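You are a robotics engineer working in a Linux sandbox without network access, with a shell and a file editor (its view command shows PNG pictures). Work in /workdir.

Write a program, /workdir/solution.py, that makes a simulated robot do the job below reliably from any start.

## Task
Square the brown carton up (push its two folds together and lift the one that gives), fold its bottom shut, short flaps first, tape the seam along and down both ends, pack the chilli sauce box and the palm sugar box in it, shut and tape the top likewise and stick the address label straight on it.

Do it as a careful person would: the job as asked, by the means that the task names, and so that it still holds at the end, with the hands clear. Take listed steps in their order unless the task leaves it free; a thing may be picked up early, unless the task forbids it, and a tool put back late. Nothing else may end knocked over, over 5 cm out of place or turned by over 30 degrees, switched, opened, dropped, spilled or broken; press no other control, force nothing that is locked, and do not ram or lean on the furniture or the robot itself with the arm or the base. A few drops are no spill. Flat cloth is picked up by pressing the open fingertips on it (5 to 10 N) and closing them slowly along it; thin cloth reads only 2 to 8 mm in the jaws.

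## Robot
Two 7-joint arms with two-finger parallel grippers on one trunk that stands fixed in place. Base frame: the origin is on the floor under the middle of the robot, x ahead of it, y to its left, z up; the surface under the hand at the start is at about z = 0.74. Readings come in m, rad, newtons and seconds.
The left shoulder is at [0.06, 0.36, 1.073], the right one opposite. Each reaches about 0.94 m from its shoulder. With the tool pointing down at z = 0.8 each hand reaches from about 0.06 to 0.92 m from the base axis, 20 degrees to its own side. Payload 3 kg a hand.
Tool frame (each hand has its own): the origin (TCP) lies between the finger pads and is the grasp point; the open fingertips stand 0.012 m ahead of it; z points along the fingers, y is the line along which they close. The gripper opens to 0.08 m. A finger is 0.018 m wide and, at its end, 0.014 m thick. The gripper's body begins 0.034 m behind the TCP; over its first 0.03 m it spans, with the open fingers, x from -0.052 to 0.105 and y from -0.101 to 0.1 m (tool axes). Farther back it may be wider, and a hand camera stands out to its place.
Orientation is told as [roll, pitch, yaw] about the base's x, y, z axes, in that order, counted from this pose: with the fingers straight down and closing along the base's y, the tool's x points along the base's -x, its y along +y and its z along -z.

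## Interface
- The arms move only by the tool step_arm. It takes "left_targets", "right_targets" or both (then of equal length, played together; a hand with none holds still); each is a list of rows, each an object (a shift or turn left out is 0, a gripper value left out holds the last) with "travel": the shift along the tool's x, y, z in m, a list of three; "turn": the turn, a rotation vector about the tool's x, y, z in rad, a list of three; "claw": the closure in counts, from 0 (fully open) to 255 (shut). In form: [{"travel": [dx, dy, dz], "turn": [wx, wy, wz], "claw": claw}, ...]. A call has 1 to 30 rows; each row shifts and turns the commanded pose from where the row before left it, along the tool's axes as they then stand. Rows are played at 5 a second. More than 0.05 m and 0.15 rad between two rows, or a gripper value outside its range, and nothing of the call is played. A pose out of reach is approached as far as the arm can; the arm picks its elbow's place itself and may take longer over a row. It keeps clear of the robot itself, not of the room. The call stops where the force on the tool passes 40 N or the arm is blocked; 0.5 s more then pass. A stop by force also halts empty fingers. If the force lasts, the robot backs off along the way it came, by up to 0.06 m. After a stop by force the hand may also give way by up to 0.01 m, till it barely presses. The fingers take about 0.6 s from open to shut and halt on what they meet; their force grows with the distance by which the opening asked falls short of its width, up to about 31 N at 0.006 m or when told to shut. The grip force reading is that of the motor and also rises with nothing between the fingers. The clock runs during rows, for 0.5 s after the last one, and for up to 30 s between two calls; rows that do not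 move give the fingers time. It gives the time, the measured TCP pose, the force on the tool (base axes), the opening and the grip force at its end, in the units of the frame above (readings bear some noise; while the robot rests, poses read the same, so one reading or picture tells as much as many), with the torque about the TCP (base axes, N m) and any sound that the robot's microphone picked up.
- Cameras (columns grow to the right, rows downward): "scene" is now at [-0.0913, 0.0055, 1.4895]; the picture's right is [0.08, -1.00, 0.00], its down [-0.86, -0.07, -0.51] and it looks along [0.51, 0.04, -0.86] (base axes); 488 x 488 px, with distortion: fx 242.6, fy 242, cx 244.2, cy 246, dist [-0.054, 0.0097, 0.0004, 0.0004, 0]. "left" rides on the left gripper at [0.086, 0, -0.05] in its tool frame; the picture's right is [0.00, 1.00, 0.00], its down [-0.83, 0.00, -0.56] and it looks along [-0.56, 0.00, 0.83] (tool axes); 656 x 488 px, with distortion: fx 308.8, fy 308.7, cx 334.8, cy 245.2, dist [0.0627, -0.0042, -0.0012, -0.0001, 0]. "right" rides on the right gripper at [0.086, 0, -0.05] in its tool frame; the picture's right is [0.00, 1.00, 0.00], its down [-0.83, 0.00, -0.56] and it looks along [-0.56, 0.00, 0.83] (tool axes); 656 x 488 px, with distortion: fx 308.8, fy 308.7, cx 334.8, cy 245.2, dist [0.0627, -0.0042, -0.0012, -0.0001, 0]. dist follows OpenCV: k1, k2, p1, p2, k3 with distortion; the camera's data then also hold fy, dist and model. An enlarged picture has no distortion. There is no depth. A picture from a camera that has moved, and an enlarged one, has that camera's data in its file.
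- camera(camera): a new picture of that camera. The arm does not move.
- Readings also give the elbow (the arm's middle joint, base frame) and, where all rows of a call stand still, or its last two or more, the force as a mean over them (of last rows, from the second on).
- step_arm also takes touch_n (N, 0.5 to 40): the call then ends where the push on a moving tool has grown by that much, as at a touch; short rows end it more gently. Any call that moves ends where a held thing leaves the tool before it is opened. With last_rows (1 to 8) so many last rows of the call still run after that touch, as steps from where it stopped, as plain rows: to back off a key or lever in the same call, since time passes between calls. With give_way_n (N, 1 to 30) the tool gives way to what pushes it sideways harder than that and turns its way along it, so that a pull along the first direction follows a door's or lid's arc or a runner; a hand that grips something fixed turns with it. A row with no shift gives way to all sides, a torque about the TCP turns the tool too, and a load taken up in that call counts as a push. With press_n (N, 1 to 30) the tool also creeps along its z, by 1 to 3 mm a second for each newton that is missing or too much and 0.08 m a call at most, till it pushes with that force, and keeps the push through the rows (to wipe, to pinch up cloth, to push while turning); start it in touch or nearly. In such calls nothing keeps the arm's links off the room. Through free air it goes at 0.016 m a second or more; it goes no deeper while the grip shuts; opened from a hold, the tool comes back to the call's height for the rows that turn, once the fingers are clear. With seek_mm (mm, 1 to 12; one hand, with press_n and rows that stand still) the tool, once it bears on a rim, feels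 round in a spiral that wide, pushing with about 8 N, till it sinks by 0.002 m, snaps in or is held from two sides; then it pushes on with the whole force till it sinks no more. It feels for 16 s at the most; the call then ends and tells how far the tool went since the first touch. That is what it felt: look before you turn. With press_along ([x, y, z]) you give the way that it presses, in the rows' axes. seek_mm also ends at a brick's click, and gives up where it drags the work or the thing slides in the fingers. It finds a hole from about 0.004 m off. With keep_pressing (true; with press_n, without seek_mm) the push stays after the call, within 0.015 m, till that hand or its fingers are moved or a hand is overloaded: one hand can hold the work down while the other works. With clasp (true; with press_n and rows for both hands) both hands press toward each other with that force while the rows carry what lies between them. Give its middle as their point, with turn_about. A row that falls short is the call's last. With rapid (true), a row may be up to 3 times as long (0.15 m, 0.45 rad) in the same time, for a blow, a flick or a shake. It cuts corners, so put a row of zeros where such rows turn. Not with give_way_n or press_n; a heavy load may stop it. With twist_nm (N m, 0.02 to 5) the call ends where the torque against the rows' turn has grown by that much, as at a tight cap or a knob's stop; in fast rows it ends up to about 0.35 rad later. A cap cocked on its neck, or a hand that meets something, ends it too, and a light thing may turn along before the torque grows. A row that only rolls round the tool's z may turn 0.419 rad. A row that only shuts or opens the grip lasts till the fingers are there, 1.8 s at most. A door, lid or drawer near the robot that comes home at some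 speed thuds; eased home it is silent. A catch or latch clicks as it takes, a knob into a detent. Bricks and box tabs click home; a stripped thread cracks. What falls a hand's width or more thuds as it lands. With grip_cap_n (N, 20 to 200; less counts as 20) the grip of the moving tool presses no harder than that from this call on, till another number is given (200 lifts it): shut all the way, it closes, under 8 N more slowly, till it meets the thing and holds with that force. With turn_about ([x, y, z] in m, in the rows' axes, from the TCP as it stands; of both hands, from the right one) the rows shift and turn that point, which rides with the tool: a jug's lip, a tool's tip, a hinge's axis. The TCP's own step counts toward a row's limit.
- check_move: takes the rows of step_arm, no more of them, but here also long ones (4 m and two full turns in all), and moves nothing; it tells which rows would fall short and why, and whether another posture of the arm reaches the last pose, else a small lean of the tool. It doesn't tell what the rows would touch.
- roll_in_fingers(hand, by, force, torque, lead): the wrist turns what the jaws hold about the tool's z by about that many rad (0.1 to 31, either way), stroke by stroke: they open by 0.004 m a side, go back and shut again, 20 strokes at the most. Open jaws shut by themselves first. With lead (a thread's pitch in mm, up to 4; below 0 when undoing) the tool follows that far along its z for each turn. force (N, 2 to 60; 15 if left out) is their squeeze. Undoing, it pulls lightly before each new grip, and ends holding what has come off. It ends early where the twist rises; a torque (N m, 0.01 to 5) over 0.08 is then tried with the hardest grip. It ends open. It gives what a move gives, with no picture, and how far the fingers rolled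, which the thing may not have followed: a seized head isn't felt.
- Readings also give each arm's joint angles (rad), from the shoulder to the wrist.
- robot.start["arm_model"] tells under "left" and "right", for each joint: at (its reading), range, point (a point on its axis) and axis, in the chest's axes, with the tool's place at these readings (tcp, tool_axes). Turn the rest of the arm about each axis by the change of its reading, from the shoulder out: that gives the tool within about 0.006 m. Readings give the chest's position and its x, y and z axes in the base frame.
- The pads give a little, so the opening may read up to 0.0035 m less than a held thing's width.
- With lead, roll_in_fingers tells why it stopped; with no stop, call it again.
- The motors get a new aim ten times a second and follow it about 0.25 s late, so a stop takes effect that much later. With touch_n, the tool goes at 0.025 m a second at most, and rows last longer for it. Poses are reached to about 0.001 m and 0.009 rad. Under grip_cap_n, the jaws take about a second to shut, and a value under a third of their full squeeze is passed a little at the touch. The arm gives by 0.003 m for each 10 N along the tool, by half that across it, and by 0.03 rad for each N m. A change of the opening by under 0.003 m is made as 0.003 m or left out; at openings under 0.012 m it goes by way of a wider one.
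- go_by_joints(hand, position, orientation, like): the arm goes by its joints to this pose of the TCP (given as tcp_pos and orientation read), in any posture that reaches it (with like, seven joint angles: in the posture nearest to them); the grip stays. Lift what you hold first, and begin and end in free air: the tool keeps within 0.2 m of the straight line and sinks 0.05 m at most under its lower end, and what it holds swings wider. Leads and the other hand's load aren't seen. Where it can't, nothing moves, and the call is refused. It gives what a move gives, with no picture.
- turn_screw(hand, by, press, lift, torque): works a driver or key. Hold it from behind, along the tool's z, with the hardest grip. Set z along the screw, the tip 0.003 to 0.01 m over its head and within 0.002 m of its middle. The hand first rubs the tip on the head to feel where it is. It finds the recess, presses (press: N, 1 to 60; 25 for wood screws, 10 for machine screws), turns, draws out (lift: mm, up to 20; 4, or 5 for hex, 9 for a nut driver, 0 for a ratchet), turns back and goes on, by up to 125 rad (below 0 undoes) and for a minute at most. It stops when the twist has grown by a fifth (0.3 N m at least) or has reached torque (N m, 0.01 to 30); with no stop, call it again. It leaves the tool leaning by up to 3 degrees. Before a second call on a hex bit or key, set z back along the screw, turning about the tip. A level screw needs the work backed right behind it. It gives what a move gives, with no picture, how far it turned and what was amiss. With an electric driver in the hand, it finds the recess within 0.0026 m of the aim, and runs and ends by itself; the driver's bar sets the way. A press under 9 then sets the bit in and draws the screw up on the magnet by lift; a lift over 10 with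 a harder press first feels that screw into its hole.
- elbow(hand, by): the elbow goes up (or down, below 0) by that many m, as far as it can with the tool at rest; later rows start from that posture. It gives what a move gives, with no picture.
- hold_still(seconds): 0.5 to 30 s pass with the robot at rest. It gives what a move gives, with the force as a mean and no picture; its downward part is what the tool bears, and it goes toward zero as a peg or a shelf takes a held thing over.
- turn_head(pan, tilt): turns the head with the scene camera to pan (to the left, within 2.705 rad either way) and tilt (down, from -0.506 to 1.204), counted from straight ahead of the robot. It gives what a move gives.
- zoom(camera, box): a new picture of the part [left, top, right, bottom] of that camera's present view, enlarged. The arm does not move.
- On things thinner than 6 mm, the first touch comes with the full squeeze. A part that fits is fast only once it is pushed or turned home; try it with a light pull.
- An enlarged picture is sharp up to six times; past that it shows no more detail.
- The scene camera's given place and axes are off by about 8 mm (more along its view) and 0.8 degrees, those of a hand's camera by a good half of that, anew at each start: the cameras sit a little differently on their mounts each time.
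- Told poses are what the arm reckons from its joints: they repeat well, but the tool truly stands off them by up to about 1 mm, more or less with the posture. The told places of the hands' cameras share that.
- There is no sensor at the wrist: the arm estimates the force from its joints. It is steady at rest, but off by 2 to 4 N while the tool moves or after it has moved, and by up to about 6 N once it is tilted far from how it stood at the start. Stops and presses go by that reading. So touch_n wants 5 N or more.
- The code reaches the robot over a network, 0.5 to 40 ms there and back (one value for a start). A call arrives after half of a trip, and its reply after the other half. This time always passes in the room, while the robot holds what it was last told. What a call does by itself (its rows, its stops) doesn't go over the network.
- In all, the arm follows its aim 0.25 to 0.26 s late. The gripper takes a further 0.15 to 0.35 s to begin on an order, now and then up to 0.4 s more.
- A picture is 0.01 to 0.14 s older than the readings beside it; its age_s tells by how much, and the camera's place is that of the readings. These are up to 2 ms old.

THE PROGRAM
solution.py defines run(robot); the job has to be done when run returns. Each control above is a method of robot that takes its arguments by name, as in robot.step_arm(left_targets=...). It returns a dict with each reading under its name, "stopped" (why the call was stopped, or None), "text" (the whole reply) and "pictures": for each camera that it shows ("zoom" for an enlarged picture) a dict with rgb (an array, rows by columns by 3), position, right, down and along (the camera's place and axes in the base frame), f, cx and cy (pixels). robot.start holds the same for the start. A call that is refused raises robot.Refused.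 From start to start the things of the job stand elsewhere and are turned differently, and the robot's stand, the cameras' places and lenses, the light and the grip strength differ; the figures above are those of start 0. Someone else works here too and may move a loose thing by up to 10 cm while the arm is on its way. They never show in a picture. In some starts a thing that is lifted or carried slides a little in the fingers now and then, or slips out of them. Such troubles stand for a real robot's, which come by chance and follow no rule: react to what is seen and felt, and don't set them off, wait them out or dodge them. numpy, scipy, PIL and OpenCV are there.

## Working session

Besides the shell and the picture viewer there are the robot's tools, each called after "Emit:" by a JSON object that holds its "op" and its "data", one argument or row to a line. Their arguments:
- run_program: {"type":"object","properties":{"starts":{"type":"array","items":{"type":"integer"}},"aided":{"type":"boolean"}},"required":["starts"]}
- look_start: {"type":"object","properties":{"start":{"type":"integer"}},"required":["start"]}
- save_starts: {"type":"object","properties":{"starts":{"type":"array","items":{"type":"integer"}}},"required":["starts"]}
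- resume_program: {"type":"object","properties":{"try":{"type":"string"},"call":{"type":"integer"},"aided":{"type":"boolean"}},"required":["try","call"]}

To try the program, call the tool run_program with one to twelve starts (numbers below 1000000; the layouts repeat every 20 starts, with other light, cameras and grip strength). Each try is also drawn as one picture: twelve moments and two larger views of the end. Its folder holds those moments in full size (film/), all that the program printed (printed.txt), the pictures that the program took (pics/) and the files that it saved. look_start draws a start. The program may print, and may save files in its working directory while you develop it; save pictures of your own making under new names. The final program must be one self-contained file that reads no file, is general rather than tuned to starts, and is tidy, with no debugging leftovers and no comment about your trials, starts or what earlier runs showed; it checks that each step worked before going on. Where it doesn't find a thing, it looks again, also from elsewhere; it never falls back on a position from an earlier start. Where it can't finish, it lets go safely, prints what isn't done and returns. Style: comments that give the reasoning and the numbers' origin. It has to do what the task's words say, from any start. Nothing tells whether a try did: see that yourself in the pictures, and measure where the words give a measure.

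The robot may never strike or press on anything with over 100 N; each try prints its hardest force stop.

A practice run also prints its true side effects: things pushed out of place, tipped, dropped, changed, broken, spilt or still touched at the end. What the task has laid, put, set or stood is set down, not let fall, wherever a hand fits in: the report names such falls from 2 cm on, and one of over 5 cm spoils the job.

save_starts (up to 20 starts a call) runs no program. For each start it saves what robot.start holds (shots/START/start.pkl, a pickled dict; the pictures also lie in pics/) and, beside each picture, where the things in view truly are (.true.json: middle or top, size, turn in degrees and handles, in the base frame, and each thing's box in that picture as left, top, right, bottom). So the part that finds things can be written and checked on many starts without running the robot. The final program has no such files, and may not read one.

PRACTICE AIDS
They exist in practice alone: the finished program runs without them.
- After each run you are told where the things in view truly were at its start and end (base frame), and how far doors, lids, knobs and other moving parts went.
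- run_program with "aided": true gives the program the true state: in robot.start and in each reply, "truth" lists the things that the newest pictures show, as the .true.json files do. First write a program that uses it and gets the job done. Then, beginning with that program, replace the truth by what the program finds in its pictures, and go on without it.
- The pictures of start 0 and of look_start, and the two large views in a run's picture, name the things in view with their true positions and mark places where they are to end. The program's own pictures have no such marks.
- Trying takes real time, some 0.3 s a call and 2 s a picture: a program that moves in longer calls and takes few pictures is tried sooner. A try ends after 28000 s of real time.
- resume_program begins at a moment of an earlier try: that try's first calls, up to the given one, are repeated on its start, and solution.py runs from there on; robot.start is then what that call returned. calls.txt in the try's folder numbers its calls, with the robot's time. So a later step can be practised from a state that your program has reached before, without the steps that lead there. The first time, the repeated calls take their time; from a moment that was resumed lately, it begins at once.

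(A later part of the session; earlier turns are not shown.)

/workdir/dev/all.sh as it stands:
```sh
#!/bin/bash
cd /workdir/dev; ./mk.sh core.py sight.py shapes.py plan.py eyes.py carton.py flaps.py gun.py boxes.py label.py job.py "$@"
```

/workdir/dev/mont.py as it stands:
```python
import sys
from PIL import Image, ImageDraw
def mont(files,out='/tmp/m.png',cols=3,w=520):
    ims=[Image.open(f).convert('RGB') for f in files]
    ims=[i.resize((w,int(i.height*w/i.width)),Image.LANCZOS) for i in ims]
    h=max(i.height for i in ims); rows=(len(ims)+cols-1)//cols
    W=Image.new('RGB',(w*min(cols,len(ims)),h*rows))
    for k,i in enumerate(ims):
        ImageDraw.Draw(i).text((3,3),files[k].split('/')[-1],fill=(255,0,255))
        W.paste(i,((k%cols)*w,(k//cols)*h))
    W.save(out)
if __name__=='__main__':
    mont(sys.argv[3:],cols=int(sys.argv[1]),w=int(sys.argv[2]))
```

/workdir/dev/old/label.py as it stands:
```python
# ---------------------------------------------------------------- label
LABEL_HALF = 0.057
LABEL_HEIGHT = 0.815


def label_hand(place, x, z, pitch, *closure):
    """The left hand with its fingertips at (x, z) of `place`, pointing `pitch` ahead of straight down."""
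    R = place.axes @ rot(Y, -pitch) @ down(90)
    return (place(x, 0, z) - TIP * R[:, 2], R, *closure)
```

Emit:
{"op": "run_program", "data": {
  "starts": [1015,1006,1002],
  "aided": true
}}

```text
start 1015: the program ran to its end; ended at 325 s after 210 calls; force stops 1, the hardest at 40 N; side effects: none; picture: runs/131_start1015/film.png
truly, at the start (base frame, m): brown carton middle [0.562, -0.206, 0.742], turned -79.0 degrees; chilli sauce box middle [0.552, 0.007, 0.775], turned 30.0 degrees; brown carton inside top [0.518, -0.215, 0.828], turned -79.0 degrees; palm sugar box middle [0.58, 0.244, 0.765], turned -138.0 degrees; address label middle [0.791, 0.052, 0.815], turned -90.0 degrees; brown carton back wall middle [0.596, -0.372, 0.752], turned to 178.0 degrees (shut 90.0, open 0.0); brown carton back bottom flap middle [0.504, -0.391, 0.752], turned to 0.0 degrees (shut 90.0, open 0.0); brown carton back top flap middle [0.688, -0.354, 0.752], turned to 0.0 degrees (shut 90.0, open 0.0); red tape gun middle [0.637, -0.573, 0.769], turned 13.0 degrees; brown carton front bottom flap middle [0.47, -0.224, 0.742], turned to 0.0 degrees (shut 90.0, open 0.0); brown carton left wall middle [0.555, -0.171, 0.749], turned to 2.0 degrees (shut 90.0, open 0.0); brown carton left bottom flap middle [0.467, -0.189, 0.749], turned to 0.0 degrees (shut 90.0, open 0.0); brown carton front top flap middle [0.654, -0.187, 0.742], turned to 0.0 degrees (shut 90.0, open 0.0); label feeder middle [0.817, 0.052, 0.777], turned -90.0 degrees; brown carton left top flap middle [0.643, -0.154, 0.749], turned to 0.0 degrees (shut 90.0, open 0.0); leaflet middle [0.96, -0.333, 0.873], turned -99.0 degrees
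truly, at the end (base frame, m): chilli sauce box middle [0.811, 0.232, 0.775], turned -56.0 degrees; brown carton inside top [0.511, -0.093, 0.828], turned -75.0 degrees; palm sugar box middle [0.683, 0.218, 0.765], turned 120.0 degrees; address label middle [0.791, 0.052, 0.815], turned -90.0 degrees; red tape gun middle [0.637, -0.573, 0.769], turned 13.0 degrees
truly, parts that move: brown carton back wall turns from 90 (shut) to 0 (open) degrees: 178 at the start, 178 to 178 on the way, 178 at the end; brown carton back bottom flap turns from 90 (shut) to 0 (open) degrees: 0 at the start, 0 to 0 on the way, 0 at the end; brown carton back top flap turns from 90 (shut) to 0 (open) degrees: 0 at the start, 0 to 0 on the way, 0 at the end; brown carton front bottom flap turns from 90 (shut) to 0 (open) degrees: 0 at the start, 0 to 0.1 on the way, 0.1 at the end; brown carton left wall turns from 90 (shut) to 0 (open) degrees: 2 at the start, 2 to 2 on the way, 2 at the end; brown carton left bottom flap turns from 90 (shut) to 0 (open) degrees: 0 at the start, 0 to 0.3 on the way, 0.3 at the end; brown carton front top flap turns from 90 (shut) to 0 (open) degrees: 0 at the start, 0 to 0 on the way, 0 at the end; brown carton left top flap turns from 90 (shut) to 0 (open) degrees: 0 at the start, 0 to 0 on the way, 0 at the end
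SPY 39 make_room park_box:1434 stopped in row 12 (left hand): the held thing left the tool; the commanded pose is now the measured one []
SPY 39 make_room park_box:1434 ['heard: thud']
SPY 56 make_room park_box:1434 stopped in row 5 (left hand): the held thing left the tool; the commanded pose is now the measured one []
chilli sauce box goal 0.855 from 0.852 (0.8969, 0.1996, -56.0 deg) gripped at 0.759 calls 17
SPY 151  draw:258 stopped in row 14 (left hand): the force on the tool passed its limit at 40 N (the readings are from after the stop); the commanded pose is now the measured one ['stops so far: 1, the hardest at 40 N']
chilli sauce box goal 0.839 from 0.782 (0.8274, 0.2111, -55.8 deg) gripped at 0.760 calls 15
chilli sauce box goal 0.799 from 0.800 (0.8503, 0.2375, -58.1 deg) gripped at 0.761 calls 15
done t=325 calls 210 real 288

start 1006: the program ran to its end; ended at 271 s after 180 calls; force stops 1, the hardest at 40 N; side effects: none; picture: runs/131_start1006/film.png
truly, at the start (base frame, m): brown carton middle [0.711, -0.214, 0.742], turned -113.0 degrees; chilli sauce box middle [0.718, -0.005, 0.775], turned -163.0 degrees; brown carton inside top [0.67, -0.197, 0.828], turned -113.0 degrees; palm sugar box middle [0.581, 0.215, 0.765], turned 112.0 degrees; address label middle [0.756, 0.176, 0.815], turned -122.0 degrees; brown carton back bottom flap middle [0.558, -0.333, 0.752], turned to 0.0 degrees (shut 90.0, open 0.0); label feeder middle [0.778, 0.162, 0.777], turned -122.0 degrees; brown carton front bottom flap middle [0.625, -0.177, 0.742], turned to 0.0 degrees (shut 90.0, open 0.0); brown carton left bottom flap middle [0.642, -0.146, 0.749], turned to 0.0 degrees (shut 90.0, open 0.0); brown carton back wall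 middle [0.644, -0.37, 0.752], turned to 178.0 degrees (shut 90.0, open 0.0); brown carton left wall middle [0.725, -0.182, 0.749], turned to 2.0 degrees (shut 90.0, open 0.0); brown carton back top flap middle [0.73, -0.407, 0.752], turned to 0.0 degrees (shut 90.0, open 0.0)
truly, at the end (base frame, m): chilli sauce box middle [0.822, 0.351, 0.775], turned -179.0 degrees; brown carton inside top [0.563, -0.107, 0.828], turned -71.0 degrees; palm sugar box middle [0.612, 0.287, 0.765], turned 150.0 degrees; address label middle [0.756, 0.176, 0.815], turned -122.0 degrees
truly, parts that move: brown carton back bottom flap turns from 90 (shut) to 0 (open) degrees: 0 at the start, 0 to 0 on the way, 0 at the end; brown carton front bottom flap turns from 90 (shut) to 0 (open) degrees: 0 at the start, 0 to 0.1 on the way, 0.1 at the end; brown carton left bottom flap turns from 90 (shut) to 0 (open) degrees: 0 at the start, 0 to 0.2 on the way, 0.2 at the end; brown carton back wall turns from 90 (shut) to 0 (open) degrees: 178 at the start, 178 to 178 on the way, 178 at the end; brown carton left wall turns from 90 (shut) to 0 (open) degrees: 2 at the start, 2 to 2 on the way, 2 at the end; brown carton back top flap turns from 90 (shut) to 0 (open) degrees: 0 at the start, 0 to 0 on the way, 0 at the end; brown carton right bottom flap turns from 90 (shut) to 0 (open) degrees: -0 at the start, -0 to -0 on the way, 0 at the end; brown carton left top flap turns from 90 (shut) to 0 (open) degrees: 0 at the start, 0 to 0 on the way, 0 at the end
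SPY 85  draw:258 stopped in row 23 (left hand): the force on the tool passed its limit at 40 N (the readings are from after the stop); the commanded pose is now the measured one ['stops so far: 1, the hardest at 40 N']
chilli sauce box goal 0.876 from 0.834 (0.8896, 0.2768, 0.5 deg) gripped at 0.762 calls 17
chilli sauce box goal 0.840 from 0.839 (0.8983, 0.3335, 0.1 deg) gripped at 0.747 calls 17
chilli sauce box goal 0.800 from 0.798 (0.8575, 0.3391, 0.9 deg) gripped at 0.764 calls 17
SPY 177  :0 stopped in row 7 (left hand): the held thing left the tool; the commanded pose is now the measured one ['stops so far: 1, the hardest at 40 N']
SPY 177  :0 ['heard: thud']
chilli sauce box from 0.798 (0.8575, 0.3391, 0.9 deg) FAILED stopped in row 7 (left hand): the held thing left the tool; the commanded pose is now the measured one
done t=271 calls 180 real 238

start 1002: the program ran to its end; ended at 282 s after 180 calls; force stops 1, the hardest at 40 N; side effects: none; picture: runs/131_start1002/film.png
truly, at the start (base frame, m): brown carton middle [0.577, -0.103, 0.742], turned -88.0 degrees; chilli sauce box middle [0.614, 0.185, 0.775], turned -94.0 degrees; brown carton inside top [0.533, -0.105, 0.828], turned -88.0 degrees; palm sugar box middle [0.521, 0.249, 0.765], turned -85.0 degrees; address label middle [0.79, 0.13, 0.815], turned -110.0 degrees; brown carton back bottom flap middle [0.49, -0.276, 0.752], turned to 0.0 degrees (shut 90.0, open 0.0); brown carton back wall middle [0.583, -0.273, 0.752], turned to 178.0 degrees (shut 90.0, open 0.0); brown carton front bottom flap middle [0.484, -0.106, 0.742], turned to 0.0 degrees (shut 90.0, open 0.0); brown carton left bottom flap middle [0.486, -0.071, 0.749], turned to 0.0 degrees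 (shut 90.0, open 0.0); brown carton left wall middle [0.576, -0.068, 0.749], turned to 2.0 degrees (shut 90.0, open 0.0); brown carton back top flap middle [0.677, -0.27, 0.752], turned to 0.0 degrees (shut 90.0, open 0.0); brown carton front top flap middle [0.671, -0.1, 0.742], turned to 0.0 degrees (shut 90.0, open 0.0); brown carton left top flap middle [0.666, -0.065, 0.749], turned to 0.0 degrees (shut 90.0, open 0.0); label feeder middle [0.815, 0.122, 0.777], turned -110.0 degrees; red tape gun middle [0.678, -0.517, 0.769], turned 12.0 degrees
truly, at the end (base frame, m): chilli sauce box middle [0.817, 0.331, 0.775], turned -51.0 degrees; brown carton inside top [0.552, -0.092, 0.828], turned -76.0 degrees; palm sugar box middle [0.545, 0.323, 0.765], turned 0.0 degrees; address label middle [0.79, 0.13, 0.815], turned -110.0 degrees; red tape gun middle [0.678, -0.517, 0.769], turned 12.0 degrees
truly, parts that move: brown carton back bottom flap turns from 90 (shut) to 0 (open) degrees: 0 at the start, 0 to 0 on the way, 0 at the end; brown carton back wall turns from 90 (shut) to 0 (open) degrees: 178 at the start, 178 to 178 on the way, 178 at the end; brown carton front bottom flap turns from 90 (shut) to 0 (open) degrees: 0 at the start, 0 to 0.1 on the way, 0.1 at the end; brown carton left bottom flap turns from 90 (shut) to 0 (open) degrees: 0 at the start, 0 to 0.3 on the way, 0.3 at the end; brown carton left wall turns from 90 (shut) to 0 (open) degrees: 2 at the start, 2 to 2 on the way, 2 at the end; brown carton back top flap turns from 90 (shut) to 0 (open) degrees: 0 at the start, 0 to 0 on the way, 0 at the end; brown carton front top flap turns from 90 (shut) to 0 (open) degrees: 0 at the start, 0 to 0 on the way, 0 at the end; brown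 carton left top flap turns from 90 (shut) to 0 (open) degrees: 0 at the start, 0 to 0 on the way, 0 at the end
SPY 96  draw:258 stopped in row 26 (left hand): the force on the tool passed its limit at 40 N (the readings are from after the stop); the commanded pose is now the measured one ['stops so far: 1, the hardest at 40 N']
chilli sauce box goal 0.876 from 0.745 (0.8006, 0.2779, -59.7 deg) gripped at 0.744 calls 6
chilli sauce box goal 0.840 from 0.823 (0.8821, 0.3175, -52.2 deg) gripped at 0.760 calls 17
chilli sauce box goal 0.800 from 0.801 (0.8610, 0.3371, -51.0 deg) gripped at 0.758 calls 15
done t=282 calls 180 real 244
```

```bash
cd /workdir/dev && ./all.sh && cp ../solution.py old/final_c.py && python3 -m pyflakes ../solution.py 2>&1 | head; grep -c SPY ../solution.py
```

```text
1747 /workdir/solution.py
python3.13: No module named pyflakes
0
```

Emit:
{"op": "run_program", "data": {
  "starts": [1107,1115,1100,1101,1103,1109,1110,1112,1117,1118,1106,1102]
}}

```text
start 1107: the program ran to its end; ended at 989 s after 522 calls; force stops 0; side effects: none; picture: runs/132_start1107/film.png
truly, at the start (base frame, m): brown carton middle [0.541, -0.046, 0.742], turned -89.0 degrees; chilli sauce box middle [0.477, 0.157, 0.775], turned -4.0 degrees; brown carton inside top [0.496, -0.046, 0.828], turned -89.0 degrees; palm sugar box middle [0.494, 0.283, 0.765], turned 49.0 degrees; address label middle [0.67, 0.27, 0.815], turned -125.0 degrees; label feeder middle [0.691, 0.255, 0.777], turned -125.0 degrees; brown carton back top flap middle [0.637, -0.214, 0.752], turned to 0.0 degrees (shut 90.0, open 0.0); brown carton front top flap middle [0.634, -0.045, 0.742], turned to 0.0 degrees (shut 90.0, open 0.0); brown carton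 left top flap middle [0.63, -0.009, 0.749], turned to 0.0 degrees (shut 90.0, open 0.0); leaflet middle [0.917, -0.047, 0.873], turned -90.0 degrees; brown carton back wall middle [0.543, -0.216, 0.752], turned to 178.0 degrees (shut 90.0, open 0.0); brown carton left wall middle [0.54, -0.011, 0.749], turned to 2.0 degrees (shut 90.0, open 0.0); brown carton back bottom flap middle [0.449, -0.217, 0.752], turned to 0.0 degrees (shut 90.0, open 0.0); jar lid middle [0.615, 0.67, 0.755], turned -90.0 degrees; brown carton front bottom flap middle [0.447, -0.047, 0.742], turned to 0.0 degrees (shut 90.0, open 0.0); brown carton left bottom flap middle [0.45, -0.012, 0.749], turned to 0.0 degrees (shut 90.0, open 0.0)
truly, at the end (base frame, m): brown carton middle [0.59, -0.019, 0.792], turned -76.0 degrees; address label middle [0.553, -0.034, 0.845], turned -166.0 degrees; brown carton left top flap middle [0.487, 0.036, 0.839], turned to 89.7 degrees (shut 90.0, open 0.0); brown carton left wall middle [0.477, 0.078, 0.792], turned to 89.3 degrees (shut 90.0, open 0.0); label feeder middle [0.691, 0.255, 0.777], turned -125.0 degrees; red tape gun middle [0.655, -0.435, 0.769], turned 3.0 degrees
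truly, parts that move: brown carton back top flap turns from 90 (shut) to 0 (open) degrees: 0 at the start, -88.1 to 90.1 on the way, 89.9 at the end; brown carton front top flap turns from 90 (shut) to 0 (open) degrees: 0 at the start, -88.5 to 89.9 on the way, 89.9 at the end; brown carton left top flap turns from 90 (shut) to 0 (open) degrees: 0 at the start, 0 to 90.1 on the way, 89.7 at the end; brown carton back wall turns from 90 (shut) to 0 (open) degrees: 178 at the start, 45 to 178 on the way, 90.7 at the end; brown carton left wall turns from 90 (shut) to 0 (open) degrees: 2 at the start, 2 to 135 on the way, 89.3 at the end; brown carton back bottom flap turns from 90 (shut) to 0 (open) degrees: 0 at the start, -86.8 to 90 on the way, 90 at the end; brown carton front bottom flap turns from 90 (shut) to 0 (open) degrees: 0 at the start, -2.1 to 90 on the way, 90 at the end; brown carton left bottom flap turns from 90 (shut) to 0 (open) degrees: 0 at the start, 0 to 89.7 on the way, 89.7 at the end
The carton is packed, taped and labelled.

start 1115: the program ran to its end; ended at 1006 s after 536 calls; force stops 0; side effects: none; picture: runs/132_start1115/film.png
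truly, at the start (base frame, m): brown carton middle [0.562, -0.206, 0.742], turned -79.0 degrees; chilli sauce box middle [0.552, 0.006, 0.775], turned 30.0 degrees; brown carton inside top [0.518, -0.215, 0.828], turned -79.0 degrees; palm sugar box middle [0.58, 0.244, 0.765], turned -138.0 degrees; address label middle [0.791, 0.052, 0.815], turned -90.0 degrees; brown carton back wall middle [0.596, -0.373, 0.752], turned to 178.0 degrees (shut 90.0, open 0.0); brown carton back bottom flap middle [0.504, -0.391, 0.752], turned to 0.0 degrees (shut 90.0, open 0.0); brown carton back top flap middle [0.688, -0.354, 0.752], turned to 0.0 degrees (shut 90.0, open 0.0); brown carton left wall middle [0.555, -0.172, 0.749], turned to 2.0 degrees (shut 90.0, open 0.0); brown carton front bottom flap middle [0.47, -0.225, 0.742], turned to 0.0 degrees (shut 90.0, open 0.0); brown carton left bottom flap middle [0.467, -0.189, 0.749], turned to 0.0 degrees (shut 90.0, open 0.0); brown carton front top flap middle [0.654, -0.188, 0.742], turned to 0.0 degrees (shut 90.0, open 0.0); brown carton left top flap middle [0.643, -0.154, 0.749], turned to 0.0 degrees (shut 90.0, open 0.0); red tape gun middle [0.636, -0.573, 0.769], turned 13.0 degrees; label feeder middle [0.817, 0.052, 0.777], turned -90.0 degrees
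truly, at the end (base frame, m): brown carton middle [0.639, -0.125, 0.792], turned -75.0 degrees; address label middle [0.598, -0.141, 0.845], turned -164.0 degrees; red tape gun middle [0.645, -0.571, 0.769], turned 12.0 degrees; brown carton right top flap middle [0.575, -0.224, 0.839], turned to 89.7 degrees (shut 90.0, open 0.0)
truly, parts that move: brown carton back wall turns from 90 (shut) to 0 (open) degrees: 178 at the start, 45 to 178 on the way, 90.5 at the end; brown carton back bottom flap turns from 90 (shut) to 0 (open) degrees: 0 at the start, -87 to 90.3 on the way, 90 at the end; brown carton back top flap turns from 90 (shut) to 0 (open) degrees: 0 at the start, -89.1 to 90.3 on the way, 90 at the end; brown carton left wall turns from 90 (shut) to 0 (open) degrees: 2 at the start, 2 to 135 on the way, 89.5 at the end; brown carton front bottom flap turns from 90 (shut) to 0 (open) degrees: 0 at the start, -2.1 to 90.3 on the way, 90 at the end; brown carton left bottom flap turns from 90 (shut) to 0 (open) degrees: 0 at the start, 0 to 90.9 on the way, 89.7 at the end; brown carton front top flap turns from 90 (shut) to 0 (open) degrees: 0 at the start, -88.8 to 90.3 on the way, 90 at the end; brown carton left top flap turns from 90 (shut) to 0 (open) degrees: 0 at the start, 0 to 90.6 on the way, 89.7 at the end
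The carton is packed, taped and labelled.

start 1100: the program ran to its end; ended at 966 s after 534 calls; force stops 0; side effects: none; picture: runs/132_start1100/film.png
truly, at the start (base frame, m): brown carton middle [0.43, -0.038, 0.742], turned -68.0 degrees; chilli sauce box middle [0.462, 0.19, 0.775], turned 8.0 degrees; brown carton inside top [0.388, -0.054, 0.828], turned -68.0 degrees; palm sugar box middle [0.472, 0.337, 0.765], turned -175.0 degrees; address label middle [0.647, 0.199, 0.815], turned -116.0 degrees; label feeder middle [0.67, 0.187, 0.777], turned -116.0 degrees; brown carton left wall middle [0.417, -0.005, 0.749], turned to 2.0 degrees (shut 90.0, open 0.0); brown carton left bottom flap middle [0.333, -0.039, 0.749], turned to 0.0 degrees (shut 90.0, open 0.0); brown carton front bottom flap middle [0.343, -0.073, 0.742], turned to 0.0 degrees (shut 90.0, open 0.0); brown carton left top flap middle [0.5, 0.029, 0.749], turned to 0.0 degrees (shut 90.0, open 0.0); brown carton front top flap middle [0.517, -0.002, 0.742], turned to 0.0 degrees (shut 90.0, open 0.0); brown carton back wall middle [0.493, -0.195, 0.752], turned to 178.0 degrees (shut 90.0, open 0.0); brown carton back bottom flap middle [0.407, -0.23, 0.752], turned to 0.0 degrees (shut 90.0, open 0.0); brown carton back top flap middle [0.58, -0.16, 0.752], turned to 0.0 degrees (shut 90.0, open 0.0); jar lid middle [0.565, 0.67, 0.755], turned -90.0 degrees
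truly, at the end (base frame, m): brown carton middle [0.552, -0.06, 0.792], turned -75.0 degrees; address label middle [0.512, -0.075, 0.845], turned -165.0 degrees; red tape gun middle [0.595, -0.509, 0.769], turned 15.0 degrees; brown carton left top flap middle [0.447, -0.003, 0.839], turned to 89.7 degrees (shut 90.0, open 0.0); brown carton left wall middle [0.437, 0.039, 0.792], turned to 91.4 degrees (shut 90.0, open 0.0); label feeder middle [0.67, 0.187, 0.777], turned -116.0 degrees
truly, parts that move: brown carton left wall turns from 90 (shut) to 0 (open) degrees: 2 at the start, 2 to 135 on the way, 91.4 at the end; brown carton left bottom flap turns from 90 (shut) to 0 (open) degrees: 0 at the start, 0 to 90.4 on the way, 89.7 at the end; brown carton front bottom flap turns from 90 (shut) to 0 (open) degrees: 0 at the start, -1.7 to 90.1 on the way, 90 at the end; brown carton left top flap turns from 90 (shut) to 0 (open) degrees: 0 at the start, 0 to 89.8 on the way, 89.7 at the end; brown carton front top flap turns from 90 (shut) to 0 (open) degrees: 0 at the start, -88.4 to 90 on the way, 89.8 at the end; brown carton back wall turns from 90 (shut) to 0 (open) degrees: 178 at the start, 45 to 178 on the way, 88.6 at the end; brown carton back bottom flap turns from 90 (shut) to 0 (open) degrees: 0 at the start, -89.3 to 90.1 on the way, 90 at the end; brown carton back top flap turns from 90 (shut) to 0 (open) degrees: 0 at the start, -89.1 to 90 on the way, 89.8 at the end
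The carton is packed, taped and labelled.

start 1101: the program ran to its end; ended at 929 s after 506 calls; force stops 0; side effects: none; picture: runs/132_start1101/film.png
truly, at the start (base frame, m): brown carton middle [0.568, -0.043, 0.742], turned -82.0 degrees; chilli sauce box middle [0.486, 0.154, 0.775], turned 1.0 degrees; brown carton inside top [0.524, -0.049, 0.828], turned -82.0 degrees; palm sugar box middle [0.529, 0.325, 0.765], turned 56.0 degrees; address label middle [0.673, 0.227, 0.815], turned -98.0 degrees; brown carton back wall middle [0.592, -0.211, 0.752], turned to 178.0 degrees (shut 90.0, open 0.0); brown carton back top flap middle [0.685, -0.198, 0.752], turned to 0.0 degrees (shut 90.0, open 0.0); brown carton back bottom flap middle [0.499, -0.224, 0.752], turned to 0.0 degrees (shut 90.0, open 0.0); label feeder middle [0.699, 0.223, 0.777], turned -98.0 degrees; brown carton front top flap middle [0.661, -0.029, 0.742], turned to 0.0 degrees (shut 90.0, open 0.0); brown carton left wall middle [0.564, -0.008, 0.749], turned to 2.0 degrees (shut 90.0, open 0.0); brown carton front bottom flap middle [0.476, -0.056, 0.742], turned to 0.0 degrees (shut 90.0, open 0.0); brown carton left top flap middle [0.653, 0.005, 0.749], turned to 0.0 degrees (shut 90.0, open 0.0); red tape gun middle [0.695, -0.485, 0.769], turned 22.0 degrees; leaflet middle [0.899, -0.094, 0.873], turned -103.0 degrees; brown carton left bottom flap middle [0.474, -0.02, 0.749], turned to 0.0 degrees (shut 90.0, open 0.0)
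truly, at the end (base frame, m): brown carton middle [0.589, -0.058, 0.792], turned -76.0 degrees; address label middle [0.551, -0.069, 0.845], turned -165.0 degrees; brown carton left top flap middle [0.487, -0.004, 0.839], turned to 89.8 degrees (shut 90.0, open 0.0); brown carton left wall middle [0.475, 0.038, 0.792], turned to 88.8 degrees (shut 90.0, open 0.0); label feeder middle [0.699, 0.223, 0.777], turned -98.0 degrees
truly, parts that move: brown carton back wall turns from 90 (shut) to 0 (open) degrees: 178 at the start, 45 to 178 on the way, 91.2 at the end; brown carton back top flap turns from 90 (shut) to 0 (open) degrees: 0 at the start, -87.5 to 90.3 on the way, 90 at the end; brown carton back bottom flap turns from 90 (shut) to 0 (open) degrees: 0 at the start, -89.5 to 90.3 on the way, 90 at the end; brown carton front top flap turns from 90 (shut) to 0 (open) degrees: 0 at the start, -88.9 to 90.3 on the way, 90.1 at the end; brown carton left wall turns from 90 (shut) to 0 (open) degrees: 2 at the start, 2 to 135 on the way, 88.8 at the end; brown carton front bottom flap turns from 90 (shut) to 0 (open) degrees: 0 at the start, -2.3 to 90.2 on the way, 90 at the end; brown carton left top flap turns from 90 (shut) to 0 (open) degrees: 0 at the start, 0 to 90.5 on the way, 89.8 at the end; brown carton left bottom flap turns from 90 (shut) to 0 (open) degrees: 0 at the start, 0 to 90 on the way, 89.7 at the end
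The carton is packed, taped and labelled.

start 1103: the program ran to its end; ended at 1044 s after 567 calls; force stops 0; side effects: none; picture: runs/132_start1103/film.png
truly, at the start (base frame, m): brown carton middle [0.605, -0.145, 0.742], turned -90.0 degrees; chilli sauce box middle [0.534, 0.062, 0.775], turned 26.0 degrees; brown carton inside top [0.56, -0.145, 0.828], turned -90.0 degrees; palm sugar box middle [0.547, 0.264, 0.765], turned -136.0 degrees; address label middle [0.725, 0.105, 0.815], turned -90.0 degrees; brown carton back wall middle [0.605, -0.315, 0.752], turned to 178.0 degrees (shut 90.0, open 0.0); brown carton back bottom flap middle [0.511, -0.315, 0.752], turned to 0.0 degrees (shut 90.0, open 0.0); brown carton back top flap middle [0.699, -0.315, 0.752], turned to 0.0 degrees (shut 90.0, open 0.0); brown carton front bottom flap middle [0.511, -0.145, 0.742], turned to 0.0 degrees (shut 90.0, open 0.0); brown carton left wall middle [0.605, -0.11, 0.749], turned to 2.0 degrees (shut 90.0, open 0.0); brown carton left bottom flap middle [0.515, -0.11, 0.749], turned to 0.0 degrees (shut 90.0, open 0.0); brown carton front top flap middle [0.699, -0.145, 0.742], turned to 0.0 degrees (shut 90.0, open 0.0); label feeder middle [0.751, 0.105, 0.777], turned -90.0 degrees; brown carton left top flap middle [0.695, -0.11, 0.749], turned to 0.0 degrees (shut 90.0, open 0.0); red tape gun middle [0.624, -0.571, 0.769], turned 10.0 degrees
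truly, at the end (base frame, m): brown carton middle [0.636, -0.077, 0.792], turned -75.0 degrees; address label middle [0.595, -0.086, 0.845], turned -164.0 degrees; red tape gun middle [0.625, -0.574, 0.769], turned 10.0 degrees
truly, parts that move: brown carton back wall turns from 90 (shut) to 0 (open) degrees: 178 at the start, 45 to 178 on the way, 89.7 at the end; brown carton back bottom flap turns from 90 (shut) to 0 (open) degrees: 0 at the start, -89.1 to 90 on the way, 90 at the end; brown carton back top flap turns from 90 (shut) to 0 (open) degrees: 0 at the start, -88 to 90.1 on the way, 89.6 at the end; brown carton front bottom flap turns from 90 (shut) to 0 (open) degrees: 0 at the start, -2 to 90 on the way, 90 at the end; brown carton left wall turns from 90 (shut) to 0 (open) degrees: 2 at the start, 2 to 135 on the way, 90.3 at the end; brown carton left bottom flap turns from 90 (shut) to 0 (open) degrees: 0 at the start, 0 to 89.8 on the way, 89.7 at the end; brown carton front top flap turns from 90 (shut) to 0 (open) degrees: 0 at the start, -88.8 to 90.1 on the way, 89.8 at the end; brown carton left top flap turns from 90 (shut) to 0 (open) degrees: 0 at the start, 0 to 89.8 on the way, 89.7 at the end
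The carton is packed, taped and labelled.

start 1109: the program ran to its end; ended at 1178 s after 657 calls; force stops 0; side effects: none; picture: runs/132_start1109/film.png
truly, at the start (base frame, m): brown carton middle [0.555, -0.145, 0.742], turned -90.0 degrees; chilli sauce box middle [0.461, 0.068, 0.775], turned -9.0 degrees; brown carton inside top [0.51, -0.145, 0.828], turned -90.0 degrees; palm sugar box middle [0.463, 0.253, 0.765], turned -133.0 degrees; address label middle [0.675, 0.105, 0.815], turned -90.0 degrees; brown carton left wall middle [0.555, -0.11, 0.749], turned to 2.0 degrees (shut 90.0, open 0.0); brown carton back wall middle [0.555, -0.315, 0.752], turned to 178.0 degrees (shut 90.0, open 0.0); brown carton front top flap middle [0.649, -0.145, 0.742], turned to 0.0 degrees (shut 90.0, open 0.0); brown carton left top flap middle [0.645, -0.11, 0.749], turned to 0.0 degrees (shut 90.0, open 0.0); brown carton back top flap middle [0.649, -0.315, 0.752], turned to 0.0 degrees (shut 90.0, open 0.0); label feeder middle [0.701, 0.105, 0.777], turned -90.0 degrees; brown carton front bottom flap middle [0.461, -0.145, 0.742], turned to 0.0 degrees (shut 90.0, open 0.0); brown carton left bottom flap middle [0.465, -0.11, 0.749], turned to 0.0 degrees (shut 90.0, open 0.0); brown carton back bottom flap middle [0.461, -0.315, 0.752], turned to 0.0 degrees (shut 90.0, open 0.0); leaflet middle [0.914, -0.23, 0.873], turned -90.0 degrees
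truly, at the end (base frame, m): brown carton middle [0.591, -0.074, 0.792], turned -75.0 degrees; address label middle [0.552, -0.091, 0.845], turned -164.0 degrees; red tape gun middle [0.582, -0.57, 0.769], turned 9.0 degrees; brown carton left wall middle [0.475, 0.02, 0.792], turned to 89.7 degrees (shut 90.0, open 0.0); brown carton left top flap middle [0.487, -0.022, 0.839], turned to 89.7 degrees (shut 90.0, open 0.0)
truly, parts that move: brown carton left wall turns from 90 (shut) to 0 (open) degrees: 2 at the start, 2 to 134.9 on the way, 89.7 at the end; brown carton back wall turns from 90 (shut) to 0 (open) degrees: 178 at the start, 45.1 to 178 on the way, 90.3 at the end; brown carton front top flap turns from 90 (shut) to 0 (open) degrees: 0 at the start, -89 to 90.1 on the way, 89.8 at the end; brown carton left top flap turns from 90 (shut) to 0 (open) degrees: 0 at the start, 0 to 89.8 on the way, 89.7 at the end; brown carton back top flap turns from 90 (shut) to 0 (open) degrees: 0 at the start, -88.1 to 90.1 on the way, 89.7 at the end; brown carton front bottom flap turns from 90 (shut) to 0 (open) degrees: 0 at the start, -1.6 to 90 on the way, 90 at the end; brown carton left bottom flap turns from 90 (shut) to 0 (open) degrees: 0 at the start, 0 to 89.7 on the way, 89.7 at the end; brown carton back bottom flap turns from 90 (shut) to 0 (open) degrees: 0 at the start, -88.5 to 90 on the way, 90 at the end
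The carton is packed, taped and labelled.

start 1110: the program ran to its end; ended at 1044 s after 570 calls; force stops 0; side effects: none; picture: runs/132_start1110/film.png
truly, at the start (base frame, m): brown carton middle [0.605, -0.245, 0.742], turned -90.0 degrees; chilli sauce box middle [0.55, -0.04, 0.775], turned 2.0 degrees; brown carton inside top [0.56, -0.245, 0.828], turned -90.0 degrees; palm sugar box middle [0.616, 0.131, 0.765], turned -1.0 degrees; address label middle [0.725, 0.005, 0.815], turned -90.0 degrees; brown carton back bottom flap middle [0.511, -0.415, 0.752], turned to 0.0 degrees (shut 90.0, open 0.0); brown carton front bottom flap middle [0.511, -0.245, 0.742], turned to 0.0 degrees (shut 90.0, open 0.0); brown carton left bottom flap middle [0.515, -0.21, 0.749], turned to 0.0 degrees (shut 90.0, open 0.0); brown carton back wall middle [0.605, -0.415, 0.752], turned to 178.0 degrees (shut 90.0, open 0.0); brown carton left wall middle [0.605, -0.21, 0.749], turned to 2.0 degrees (shut 90.0, open 0.0); brown carton back top flap middle [0.699, -0.415, 0.752], turned to 0.0 degrees (shut 90.0, open 0.0); brown carton front top flap middle [0.699, -0.245, 0.742], turned to 0.0 degrees (shut 90.0, open 0.0); brown carton left top flap middle [0.695, -0.21, 0.749], turned to 0.0 degrees (shut 90.0, open 0.0)
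truly, at the end (base frame, m): brown carton middle [0.638, -0.176, 0.792], turned -76.0 degrees; address label middle [0.596, -0.187, 0.845], turned -165.0 degrees; brown carton right top flap middle [0.573, -0.275, 0.839], turned to 89.7 degrees (shut 90.0, open 0.0); brown carton right wall middle [0.584, -0.317, 0.792], turned to 89.4 degrees (shut 90.0, open 0.0); brown carton back top flap middle [0.511, -0.21, 0.843], turned to 89.9 degrees (shut 90.0, open 0.0); red tape gun middle [0.632, -0.672, 0.769], turned 9.0 degrees
truly, parts that move: brown carton back bottom flap turns from 90 (shut) to 0 (open) degrees: 0 at the start, -89.3 to 90.3 on the way, 90 at the end; brown carton front bottom flap turns from 90 (shut) to 0 (open) degrees: 0 at the start, -3 to 90.3 on the way, 90 at the end; brown carton left bottom flap turns from 90 (shut) to 0 (open) degrees: 0 at the start, 0 to 90 on the way, 89.7 at the end; brown carton back wall turns from 90 (shut) to 0 (open) degrees: 178 at the start, 45 to 178 on the way, 90.6 at the end; brown carton left wall turns from 90 (shut) to 0 (open) degrees: 2 at the start, 2 to 135 on the way, 89.4 at the end; brown carton back top flap turns from 90 (shut) to 0 (open) degrees: 0 at the start, -88.6 to 90.3 on the way, 89.9 at the end; brown carton front top flap turns from 90 (shut) to 0 (open) degrees: 0 at the start, -88.5 to 90.3 on the way, 90 at the end; brown carton left top flap turns from 90 (shut) to 0 (open) degrees: 0 at the start, 0 to 90 on the way, 89.7 at the end
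The carton is packed, taped and labelled.

start 1112: the program ran to its end; ended at 976 s after 524 calls; force stops 0; side effects: none; picture: runs/132_start1112/film.png
truly, at the start (base frame, m): brown carton middle [0.454, -0.207, 0.742], turned -97.0 degrees; chilli sauce box middle [0.461, -0.003, 0.775], turned 173.0 degrees; brown carton inside top [0.409, -0.202, 0.828], turned -97.0 degrees; palm sugar box middle [0.499, 0.156, 0.765], turned -67.0 degrees; address label middle [0.642, 0.071, 0.815], turned -115.0 degrees; label feeder middle [0.665, 0.061, 0.777], turned -115.0 degrees; brown carton back wall middle [0.434, -0.376, 0.752], turned to 178.0 degrees (shut 90.0, open 0.0); brown carton back top flap middle [0.528, -0.387, 0.752], turned to 0.0 degrees (shut 90.0, open 0.0); brown carton front top flap middle [0.547, -0.218, 0.742], turned to 0.0 degrees (shut 90.0, open 0.0); brown carton left wall middle [0.458, -0.172, 0.749], turned to 2.0 degrees (shut 90.0, open 0.0); brown carton left top flap middle [0.547, -0.182, 0.749], turned to 0.0 degrees (shut 90.0, open 0.0); brown carton back bottom flap middle [0.341, -0.365, 0.752], turned to 0.0 degrees (shut 90.0, open 0.0); brown carton front bottom flap middle [0.361, -0.196, 0.742], turned to 0.0 degrees (shut 90.0, open 0.0); brown carton left bottom flap middle [0.368, -0.162, 0.749], turned to 0.0 degrees (shut 90.0, open 0.0); red tape gun middle [0.569, -0.564, 0.769], turned 7.0 degrees
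truly, at the end (base frame, m): brown carton middle [0.539, -0.059, 0.792], turned -72.0 degrees; address label middle [0.501, -0.081, 0.845], turned -162.0 degrees; red tape gun middle [0.575, -0.565, 0.769], turned 6.0 degrees; jar lid middle [0.565, 0.52, 0.755], turned -90.0 degrees; brown carton left top flap middle [0.433, -0.013, 0.839], turned to 89.7 degrees (shut 90.0, open 0.0); brown carton left wall middle [0.419, 0.028, 0.792], turned to 88.4 degrees (shut 90.0, open 0.0)
truly, parts that move: brown carton back wall turns from 90 (shut) to 0 (open) degrees: 178 at the start, 45 to 178 on the way, 91.6 at the end; brown carton back top flap turns from 90 (shut) to 0 (open) degrees: 0 at the start, -88.2 to 90 on the way, 89.9 at the end; brown carton front top flap turns from 90 (shut) to 0 (open) degrees: 0 at the start, -89.8 to 90 on the way, 90 at the end; brown carton left wall turns from 90 (shut) to 0 (open) degrees: 2 at the start, 2 to 135 on the way, 88.4 at the end; brown carton left top flap turns from 90 (shut) to 0 (open) degrees: 0 at the start, 0 to 89.8 on the way, 89.7 at the end; brown carton back bottom flap turns from 90 (shut) to 0 (open) degrees: 0 at the start, -87.5 to 90 on the way, 90 at the end; brown carton front bottom flap turns from 90 (shut) to 0 (open) degrees: 0 at the start, -1.5 to 90 on the way, 90 at the end; brown carton left bottom flap turns from 90 (shut) to 0 (open) degrees: 0 at the start, 0 to 89.7 on the way, 89.7 at the end
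The carton is packed, taped and labelled.

start 1117: the program ran to its end; ended at 1070 s after 565 calls; force stops 1, the hardest at 40 N; side effects: none; picture: runs/132_start1117/film.png
truly, at the start (base frame, m): brown carton middle [0.567, -0.235, 0.742], turned -76.0 degrees; chilli sauce box middle [0.446, 0.065, 0.775], turned 100.0 degrees; brown carton inside top [0.524, -0.245, 0.828], turned -76.0 degrees; palm sugar box middle [0.64, 0.181, 0.765], turned 26.0 degrees; address label middle [0.64, 0.007, 0.815], turned -73.0 degrees; brown carton back bottom flap middle [0.516, -0.422, 0.752], turned to 0.0 degrees (shut 90.0, open 0.0); label feeder middle [0.665, 0.015, 0.777], turned -73.0 degrees; brown carton back wall middle [0.607, -0.4, 0.752], turned to 178.0 degrees (shut 90.0, open 0.0); brown carton front bottom flap middle [0.476, -0.257, 0.742], turned to 0.0 degrees (shut 90.0, open 0.0); brown carton back top flap middle [0.698, -0.378, 0.752], turned to 0.0 degrees (shut 90.0, open 0.0); brown carton left bottom flap middle [0.472, -0.222, 0.749], turned to 0.0 degrees (shut 90.0, open 0.0); brown carton left wall middle [0.559, -0.201, 0.749], turned to 2.0 degrees (shut 90.0, open 0.0); red tape gun middle [0.574, -0.645, 0.769], turned -8.0 degrees; brown carton front top flap middle [0.658, -0.213, 0.742], turned to 0.0 degrees (shut 90.0, open 0.0); brown carton left top flap middle [0.646, -0.18, 0.749], turned to 0.0 degrees (shut 90.0, open 0.0); jar lid middle [0.615, 0.47, 0.755], turned -90.0 degrees
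truly, at the end (base frame, m): brown carton middle [0.596, -0.206, 0.792], turned -72.0 degrees; address label middle [0.558, -0.226, 0.845], turned -161.0 degrees; brown carton right top flap middle [0.539, -0.309, 0.839], turned to 89.7 degrees (shut 90.0, open 0.0); brown carton right wall middle [0.553, -0.35, 0.792], turned to 89.4 degrees (shut 90.0, open 0.0); brown carton back top flap middle [0.473, -0.249, 0.843], turned to 89.7 degrees (shut 90.0, open 0.0); red tape gun middle [0.583, -0.644, 0.769], turned -9.0 degrees; jar lid middle [0.615, 0.47, 0.755], turned -90.0 degrees; brown carton back wall middle [0.432, -0.263, 0.792], turned to 90.6 degrees (shut 90.0, open 0.0); brown carton front top flap middle [0.555, -0.22, 0.843], turned to 89.8 degrees (shut 90.0, open 0.0)
truly, parts that move: brown carton back bottom flap turns from 90 (shut) to 0 (open) degrees: 0 at the start, -86.6 to 90.1 on the way, 90 at the end; brown carton back wall turns from 90 (shut) to 0 (open) degrees: 178 at the start, 45 to 178 on the way, 90.6 at the end; brown carton front bottom flap turns from 90 (shut) to 0 (open) degrees: 0 at the start, -1.8 to 90 on the way, 90 at the end; brown carton back top flap turns from 90 (shut) to 0 (open) degrees: 0 at the start, -87.8 to 90.3 on the way, 89.7 at the end; brown carton left bottom flap turns from 90 (shut) to 0 (open) degrees: 0 at the start, 0 to 89.8 on the way, 89.7 at the end; brown carton left wall turns from 90 (shut) to 0 (open) degrees: 2 at the start, 2 to 135 on the way, 89.4 at the end; brown carton front top flap turns from 90 (shut) to 0 (open) degrees: 0 at the start, -88 to 90.2 on the way, 89.8 at the end; brown carton left top flap turns from 90 (shut) to 0 (open) degrees: 0 at the start, 0 to 90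 on the way, 89.7 at the end
The carton is packed, taped and labelled.

start 1118: the program ran to its end; ended at 977 s after 519 calls; force stops 0; side effects: none; picture: runs/132_start1118/film.png
truly, at the start (base frame, m): brown carton middle [0.559, -0.166, 0.742], turned -118.0 degrees; chilli sauce box middle [0.46, 0.091, 0.775], turned -13.0 degrees; brown carton inside top [0.52, -0.145, 0.828], turned -118.0 degrees; palm sugar box middle [0.57, 0.27, 0.765], turned -123.0 degrees; address label middle [0.625, 0.056, 0.815], turned -83.0 degrees; brown carton left top flap middle [0.655, -0.178, 0.749], turned to 0.0 degrees (shut 90.0, open 0.0); brown carton left wall middle [0.576, -0.135, 0.749], turned to 2.0 degrees (shut 90.0, open 0.0); brown carton front top flap middle [0.641, -0.211, 0.742], turned to 0.0 degrees (shut 90.0, open 0.0); label feeder middle [0.651, 0.059, 0.777], turned -83.0 degrees; brown carton back top flap middle [0.561, -0.36, 0.752], turned to 0.0 degrees (shut 90.0, open 0.0); brown carton back wall middle [0.478, -0.315, 0.752], turned to 178.0 degrees (shut 90.0, open 0.0); brown carton left bottom flap middle [0.497, -0.092, 0.749], turned to 0.0 degrees (shut 90.0, open 0.0); brown carton front bottom flap middle [0.476, -0.121, 0.742], turned to 0.0 degrees (shut 90.0, open 0.0); leaflet middle [0.867, -0.207, 0.873], turned -80.0 degrees; brown carton back bottom flap middle [0.396, -0.271, 0.752], turned to 0.0 degrees (shut 90.0, open 0.0); red tape gun middle [0.621, -0.539, 0.769], turned 3.0 degrees
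truly, at the end (base frame, m): brown carton middle [0.537, -0.15, 0.792], turned -78.0 degrees; address label middle [0.497, -0.162, 0.845], turned -168.0 degrees; brown carton right top flap middle [0.469, -0.248, 0.839], turned to 89.7 degrees (shut 90.0, open 0.0); brown carton right wall middle [0.479, -0.29, 0.792], turned to 88.6 degrees (shut 90.0, open 0.0); red tape gun middle [0.623, -0.54, 0.769], turned 2.0 degrees
truly, parts that move: brown carton left top flap turns from 90 (shut) to 0 (open) degrees: 0 at the start, 0 to 89.7 on the way, 89.7 at the end; brown carton left wall turns from 90 (shut) to 0 (open) degrees: 2 at the start, 2 to 135 on the way, 88.6 at the end; brown carton front top flap turns from 90 (shut) to 0 (open) degrees: 0 at the start, -89.3 to 90 on the way, 89.9 at the end; brown carton back top flap turns from 90 (shut) to 0 (open) degrees: 0 at the start, -88.5 to 90 on the way, 89.8 at the end; brown carton back wall turns from 90 (shut) to 0 (open) degrees: 178 at the start, 45 to 178 on the way, 91.4 at the end; brown carton left bottom flap turns from 90 (shut) to 0 (open) degrees: 0 at the start, 0 to 90 on the way, 89.7 at the end; brown carton front bottom flap turns from 90 (shut) to 0 (open) degrees: 0 at the start, -2.7 to 90 on the way, 90 at the end; brown carton back bottom flap turns from 90 (shut) to 0 (open) degrees: 0 at the start, -89.7 to 90 on the way, 90 at the end
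The carton is packed, taped and labelled.

start 1106: the program ran to its end; ended at 494 s after 300 calls; force stops 0; side effects: none; picture: runs/132_start1106/film.png
truly, at the start (base frame, m): brown carton middle [0.711, -0.214, 0.742], turned -113.0 degrees; chilli sauce box middle [0.718, -0.005, 0.775], turned -163.0 degrees; brown carton inside top [0.67, -0.197, 0.828], turned -113.0 degrees; palm sugar box middle [0.581, 0.215, 0.765], turned 112.0 degrees; address label middle [0.756, 0.176, 0.815], turned -122.0 degrees; brown carton back bottom flap middle [0.558, -0.333, 0.752], turned to 0.0 degrees (shut 90.0, open 0.0); label feeder middle [0.778, 0.162, 0.777], turned -122.0 degrees; brown carton back wall middle [0.644, -0.37, 0.752], turned to 178.0 degrees (shut 90.0, open 0.0); brown carton front bottom flap middle [0.625, -0.177, 0.742], turned to 0.0 degrees (shut 90.0, open 0.0); brown carton left bottom flap middle [0.642, -0.146, 0.749], turned to 0.0 degrees (shut 90.0, open 0.0); brown carton back top flap middle [0.73, -0.407, 0.752], turned to 0.0 degrees (shut 90.0, open 0.0); brown carton left wall middle [0.725, -0.182, 0.749], turned to 2.0 degrees (shut 90.0, open 0.0); brown carton front top flap middle [0.797, -0.251, 0.742], turned to 0.0 degrees (shut 90.0, open 0.0); brown carton left top flap middle [0.808, -0.218, 0.749], turned to 0.0 degrees (shut 90.0, open 0.0)
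truly, at the end (base frame, m): brown carton middle [0.521, -0.101, 0.876], turned -69.0 degrees; chilli sauce box middle [0.821, 0.302, 0.775], turned 180.0 degrees; brown carton inside top [0.602, -0.07, 0.921], turned -69.0 degrees; palm sugar box middle [0.628, 0.29, 0.765], turned 150.0 degrees; address label middle [0.756, 0.176, 0.815], turned -122.0 degrees; brown carton left wall middle [0.56, 0.042, 0.876], turned to 88.6 degrees (shut 90.0, open 0.0); brown carton left bottom flap middle [0.574, 0.002, 0.923], turned to 89.8 degrees (shut 90.0, open 0.0); red tape gun middle [0.682, -0.388, 0.827], turned 149.0 degrees
truly, parts that move: brown carton back bottom flap turns from 90 (shut) to 0 (open) degrees: 0 at the start, -88.8 to 90.1 on the way, 90.1 at the end; brown carton back wall turns from 90 (shut) to 0 (open) degrees: 178 at the start, 45 to 178 on the way, 91.4 at the end; brown carton front bottom flap turns from 90 (shut) to 0 (open) degrees: 0 at the start, -2.3 to 90.1 on the way, 90 at the end; brown carton left bottom flap turns from 90 (shut) to 0 (open) degrees: 0 at the start, 0 to 89.8 on the way, 89.8 at the end; brown carton back top flap turns from 90 (shut) to 0 (open) degrees: 0 at the start, -0.2 to 3.3 on the way, 1.3 at the end; brown carton left wall turns from 90 (shut) to 0 (open) degrees: 2 at the start, 2 to 135 on the way, 88.6 at the end; brown carton front top flap turns from 90 (shut) to 0 (open) degrees: 0 at the start, -0.9 to 2.5 on the way, 0.9 at the end; brown carton left top flap turns from 90 (shut) to 0 (open) degrees: 0 at the start, 0 to 0 on the way, -0 at the end
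Stopped, since the tape gun is not where the head sees it.  Not done: tape its bottom; turn it upright; pack the chilli sauce box; pack the palm sugar box; fold its top shut; tape its top; stick the label on.

start 1102: the program ran to its end; ended at 1252 s after 682 calls; force stops 0; side effects: none; picture: runs/132_start1102/film.png
truly, at the start (base frame, m): brown carton middle [0.577, -0.103, 0.742], turned -88.0 degrees; chilli sauce box middle [0.614, 0.184, 0.775], turned -94.0 degrees; brown carton inside top [0.533, -0.105, 0.828], turned -88.0 degrees; palm sugar box middle [0.522, 0.249, 0.765], turned -85.0 degrees; address label middle [0.79, 0.13, 0.815], turned -110.0 degrees; brown carton back wall middle [0.583, -0.273, 0.752], turned to 178.0 degrees (shut 90.0, open 0.0); brown carton back bottom flap middle [0.489, -0.276, 0.752], turned to 0.0 degrees (shut 90.0, open 0.0); brown carton front bottom flap middle [0.484, -0.107, 0.742], turned to 0.0 degrees (shut 90.0, open 0.0); brown carton left wall middle [0.576, -0.068, 0.749], turned to 2.0 degrees (shut 90.0, open 0.0); brown carton back top flap middle [0.677, -0.27, 0.752], turned to 0.0 degrees (shut 90.0, open 0.0); brown carton left bottom flap middle [0.486, -0.071, 0.749], turned to 0.0 degrees (shut 90.0, open 0.0); brown carton front top flap middle [0.671, -0.1, 0.742], turned to 0.0 degrees (shut 90.0, open 0.0); brown carton left top flap middle [0.666, -0.065, 0.749], turned to 0.0 degrees (shut 90.0, open 0.0); label feeder middle [0.815, 0.121, 0.777], turned -110.0 degrees
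truly, at the end (base frame, m): brown carton middle [0.676, -0.056, 0.792], turned -76.0 degrees; address label middle [0.639, -0.075, 0.845], turned -165.0 degrees
truly, parts that move: brown carton back wall turns from 90 (shut) to 0 (open) degrees: 178 at the start, 45 to 178 on the way, 91.3 at the end; brown carton back bottom flap turns from 90 (shut) to 0 (open) degrees: 0 at the start, -87.4 to 90 on the way, 90 at the end; brown carton front bottom flap turns from 90 (shut) to 0 (open) degrees: 0 at the start, -2.7 to 90 on the way, 90 at the end; brown carton left wall turns from 90 (shut) to 0 (open) degrees: 2 at the start, 2 to 135 on the way, 88.7 at the end; brown carton back top flap turns from 90 (shut) to 0 (open) degrees: 0 at the start, -89.1 to 90.3 on the way, 89.6 at the end; brown carton left bottom flap turns from 90 (shut) to 0 (open) degrees: 0 at the start, 0 to 89.7 on the way, 89.7 at the end; brown carton front top flap turns from 90 (shut) to 0 (open) degrees: 0 at the start, -89.1 to 90.3 on the way, 89.8 at the end; brown carton left top flap turns from 90 (shut) to 0 (open) degrees: 0 at the start, 0 to 90 on the way, 89.7 at the end
The carton is packed, taped and labelled.
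```

```bash
cd /workdir/runs/132_start1106; ls pics/*.png | tail -28 | tr '\n' ' '; rm -f /tmp/m.png; python3 /workdir/dev/mont.py 4 400 $(ls pics/*.png | tail -24 | head -12)
```

```text
pics/242_right.png pics/255_zoom.png pics/256_scene.png pics/257_zoom.png pics/259_right.png pics/269_zoom.png pics/270_scene.png pics/271_zoom.png pics/272_zoom.png pics/274_right.png pics/282_right.png pics/289_right.png pics/305_right.png pics/312_zoom.png pics/313_scene.png pics/314_zoom.png pics/315_zoom.png pics/316_zoom.png pics/317_zoom.png pics/318_zoom.png pics/320_right.png pics/323_zoom.png pics/325_right.png pics/328_zoom.png pics/331_right.png pics/334_zoom.png pics/336_right.png pics/339_zoom.png 
```

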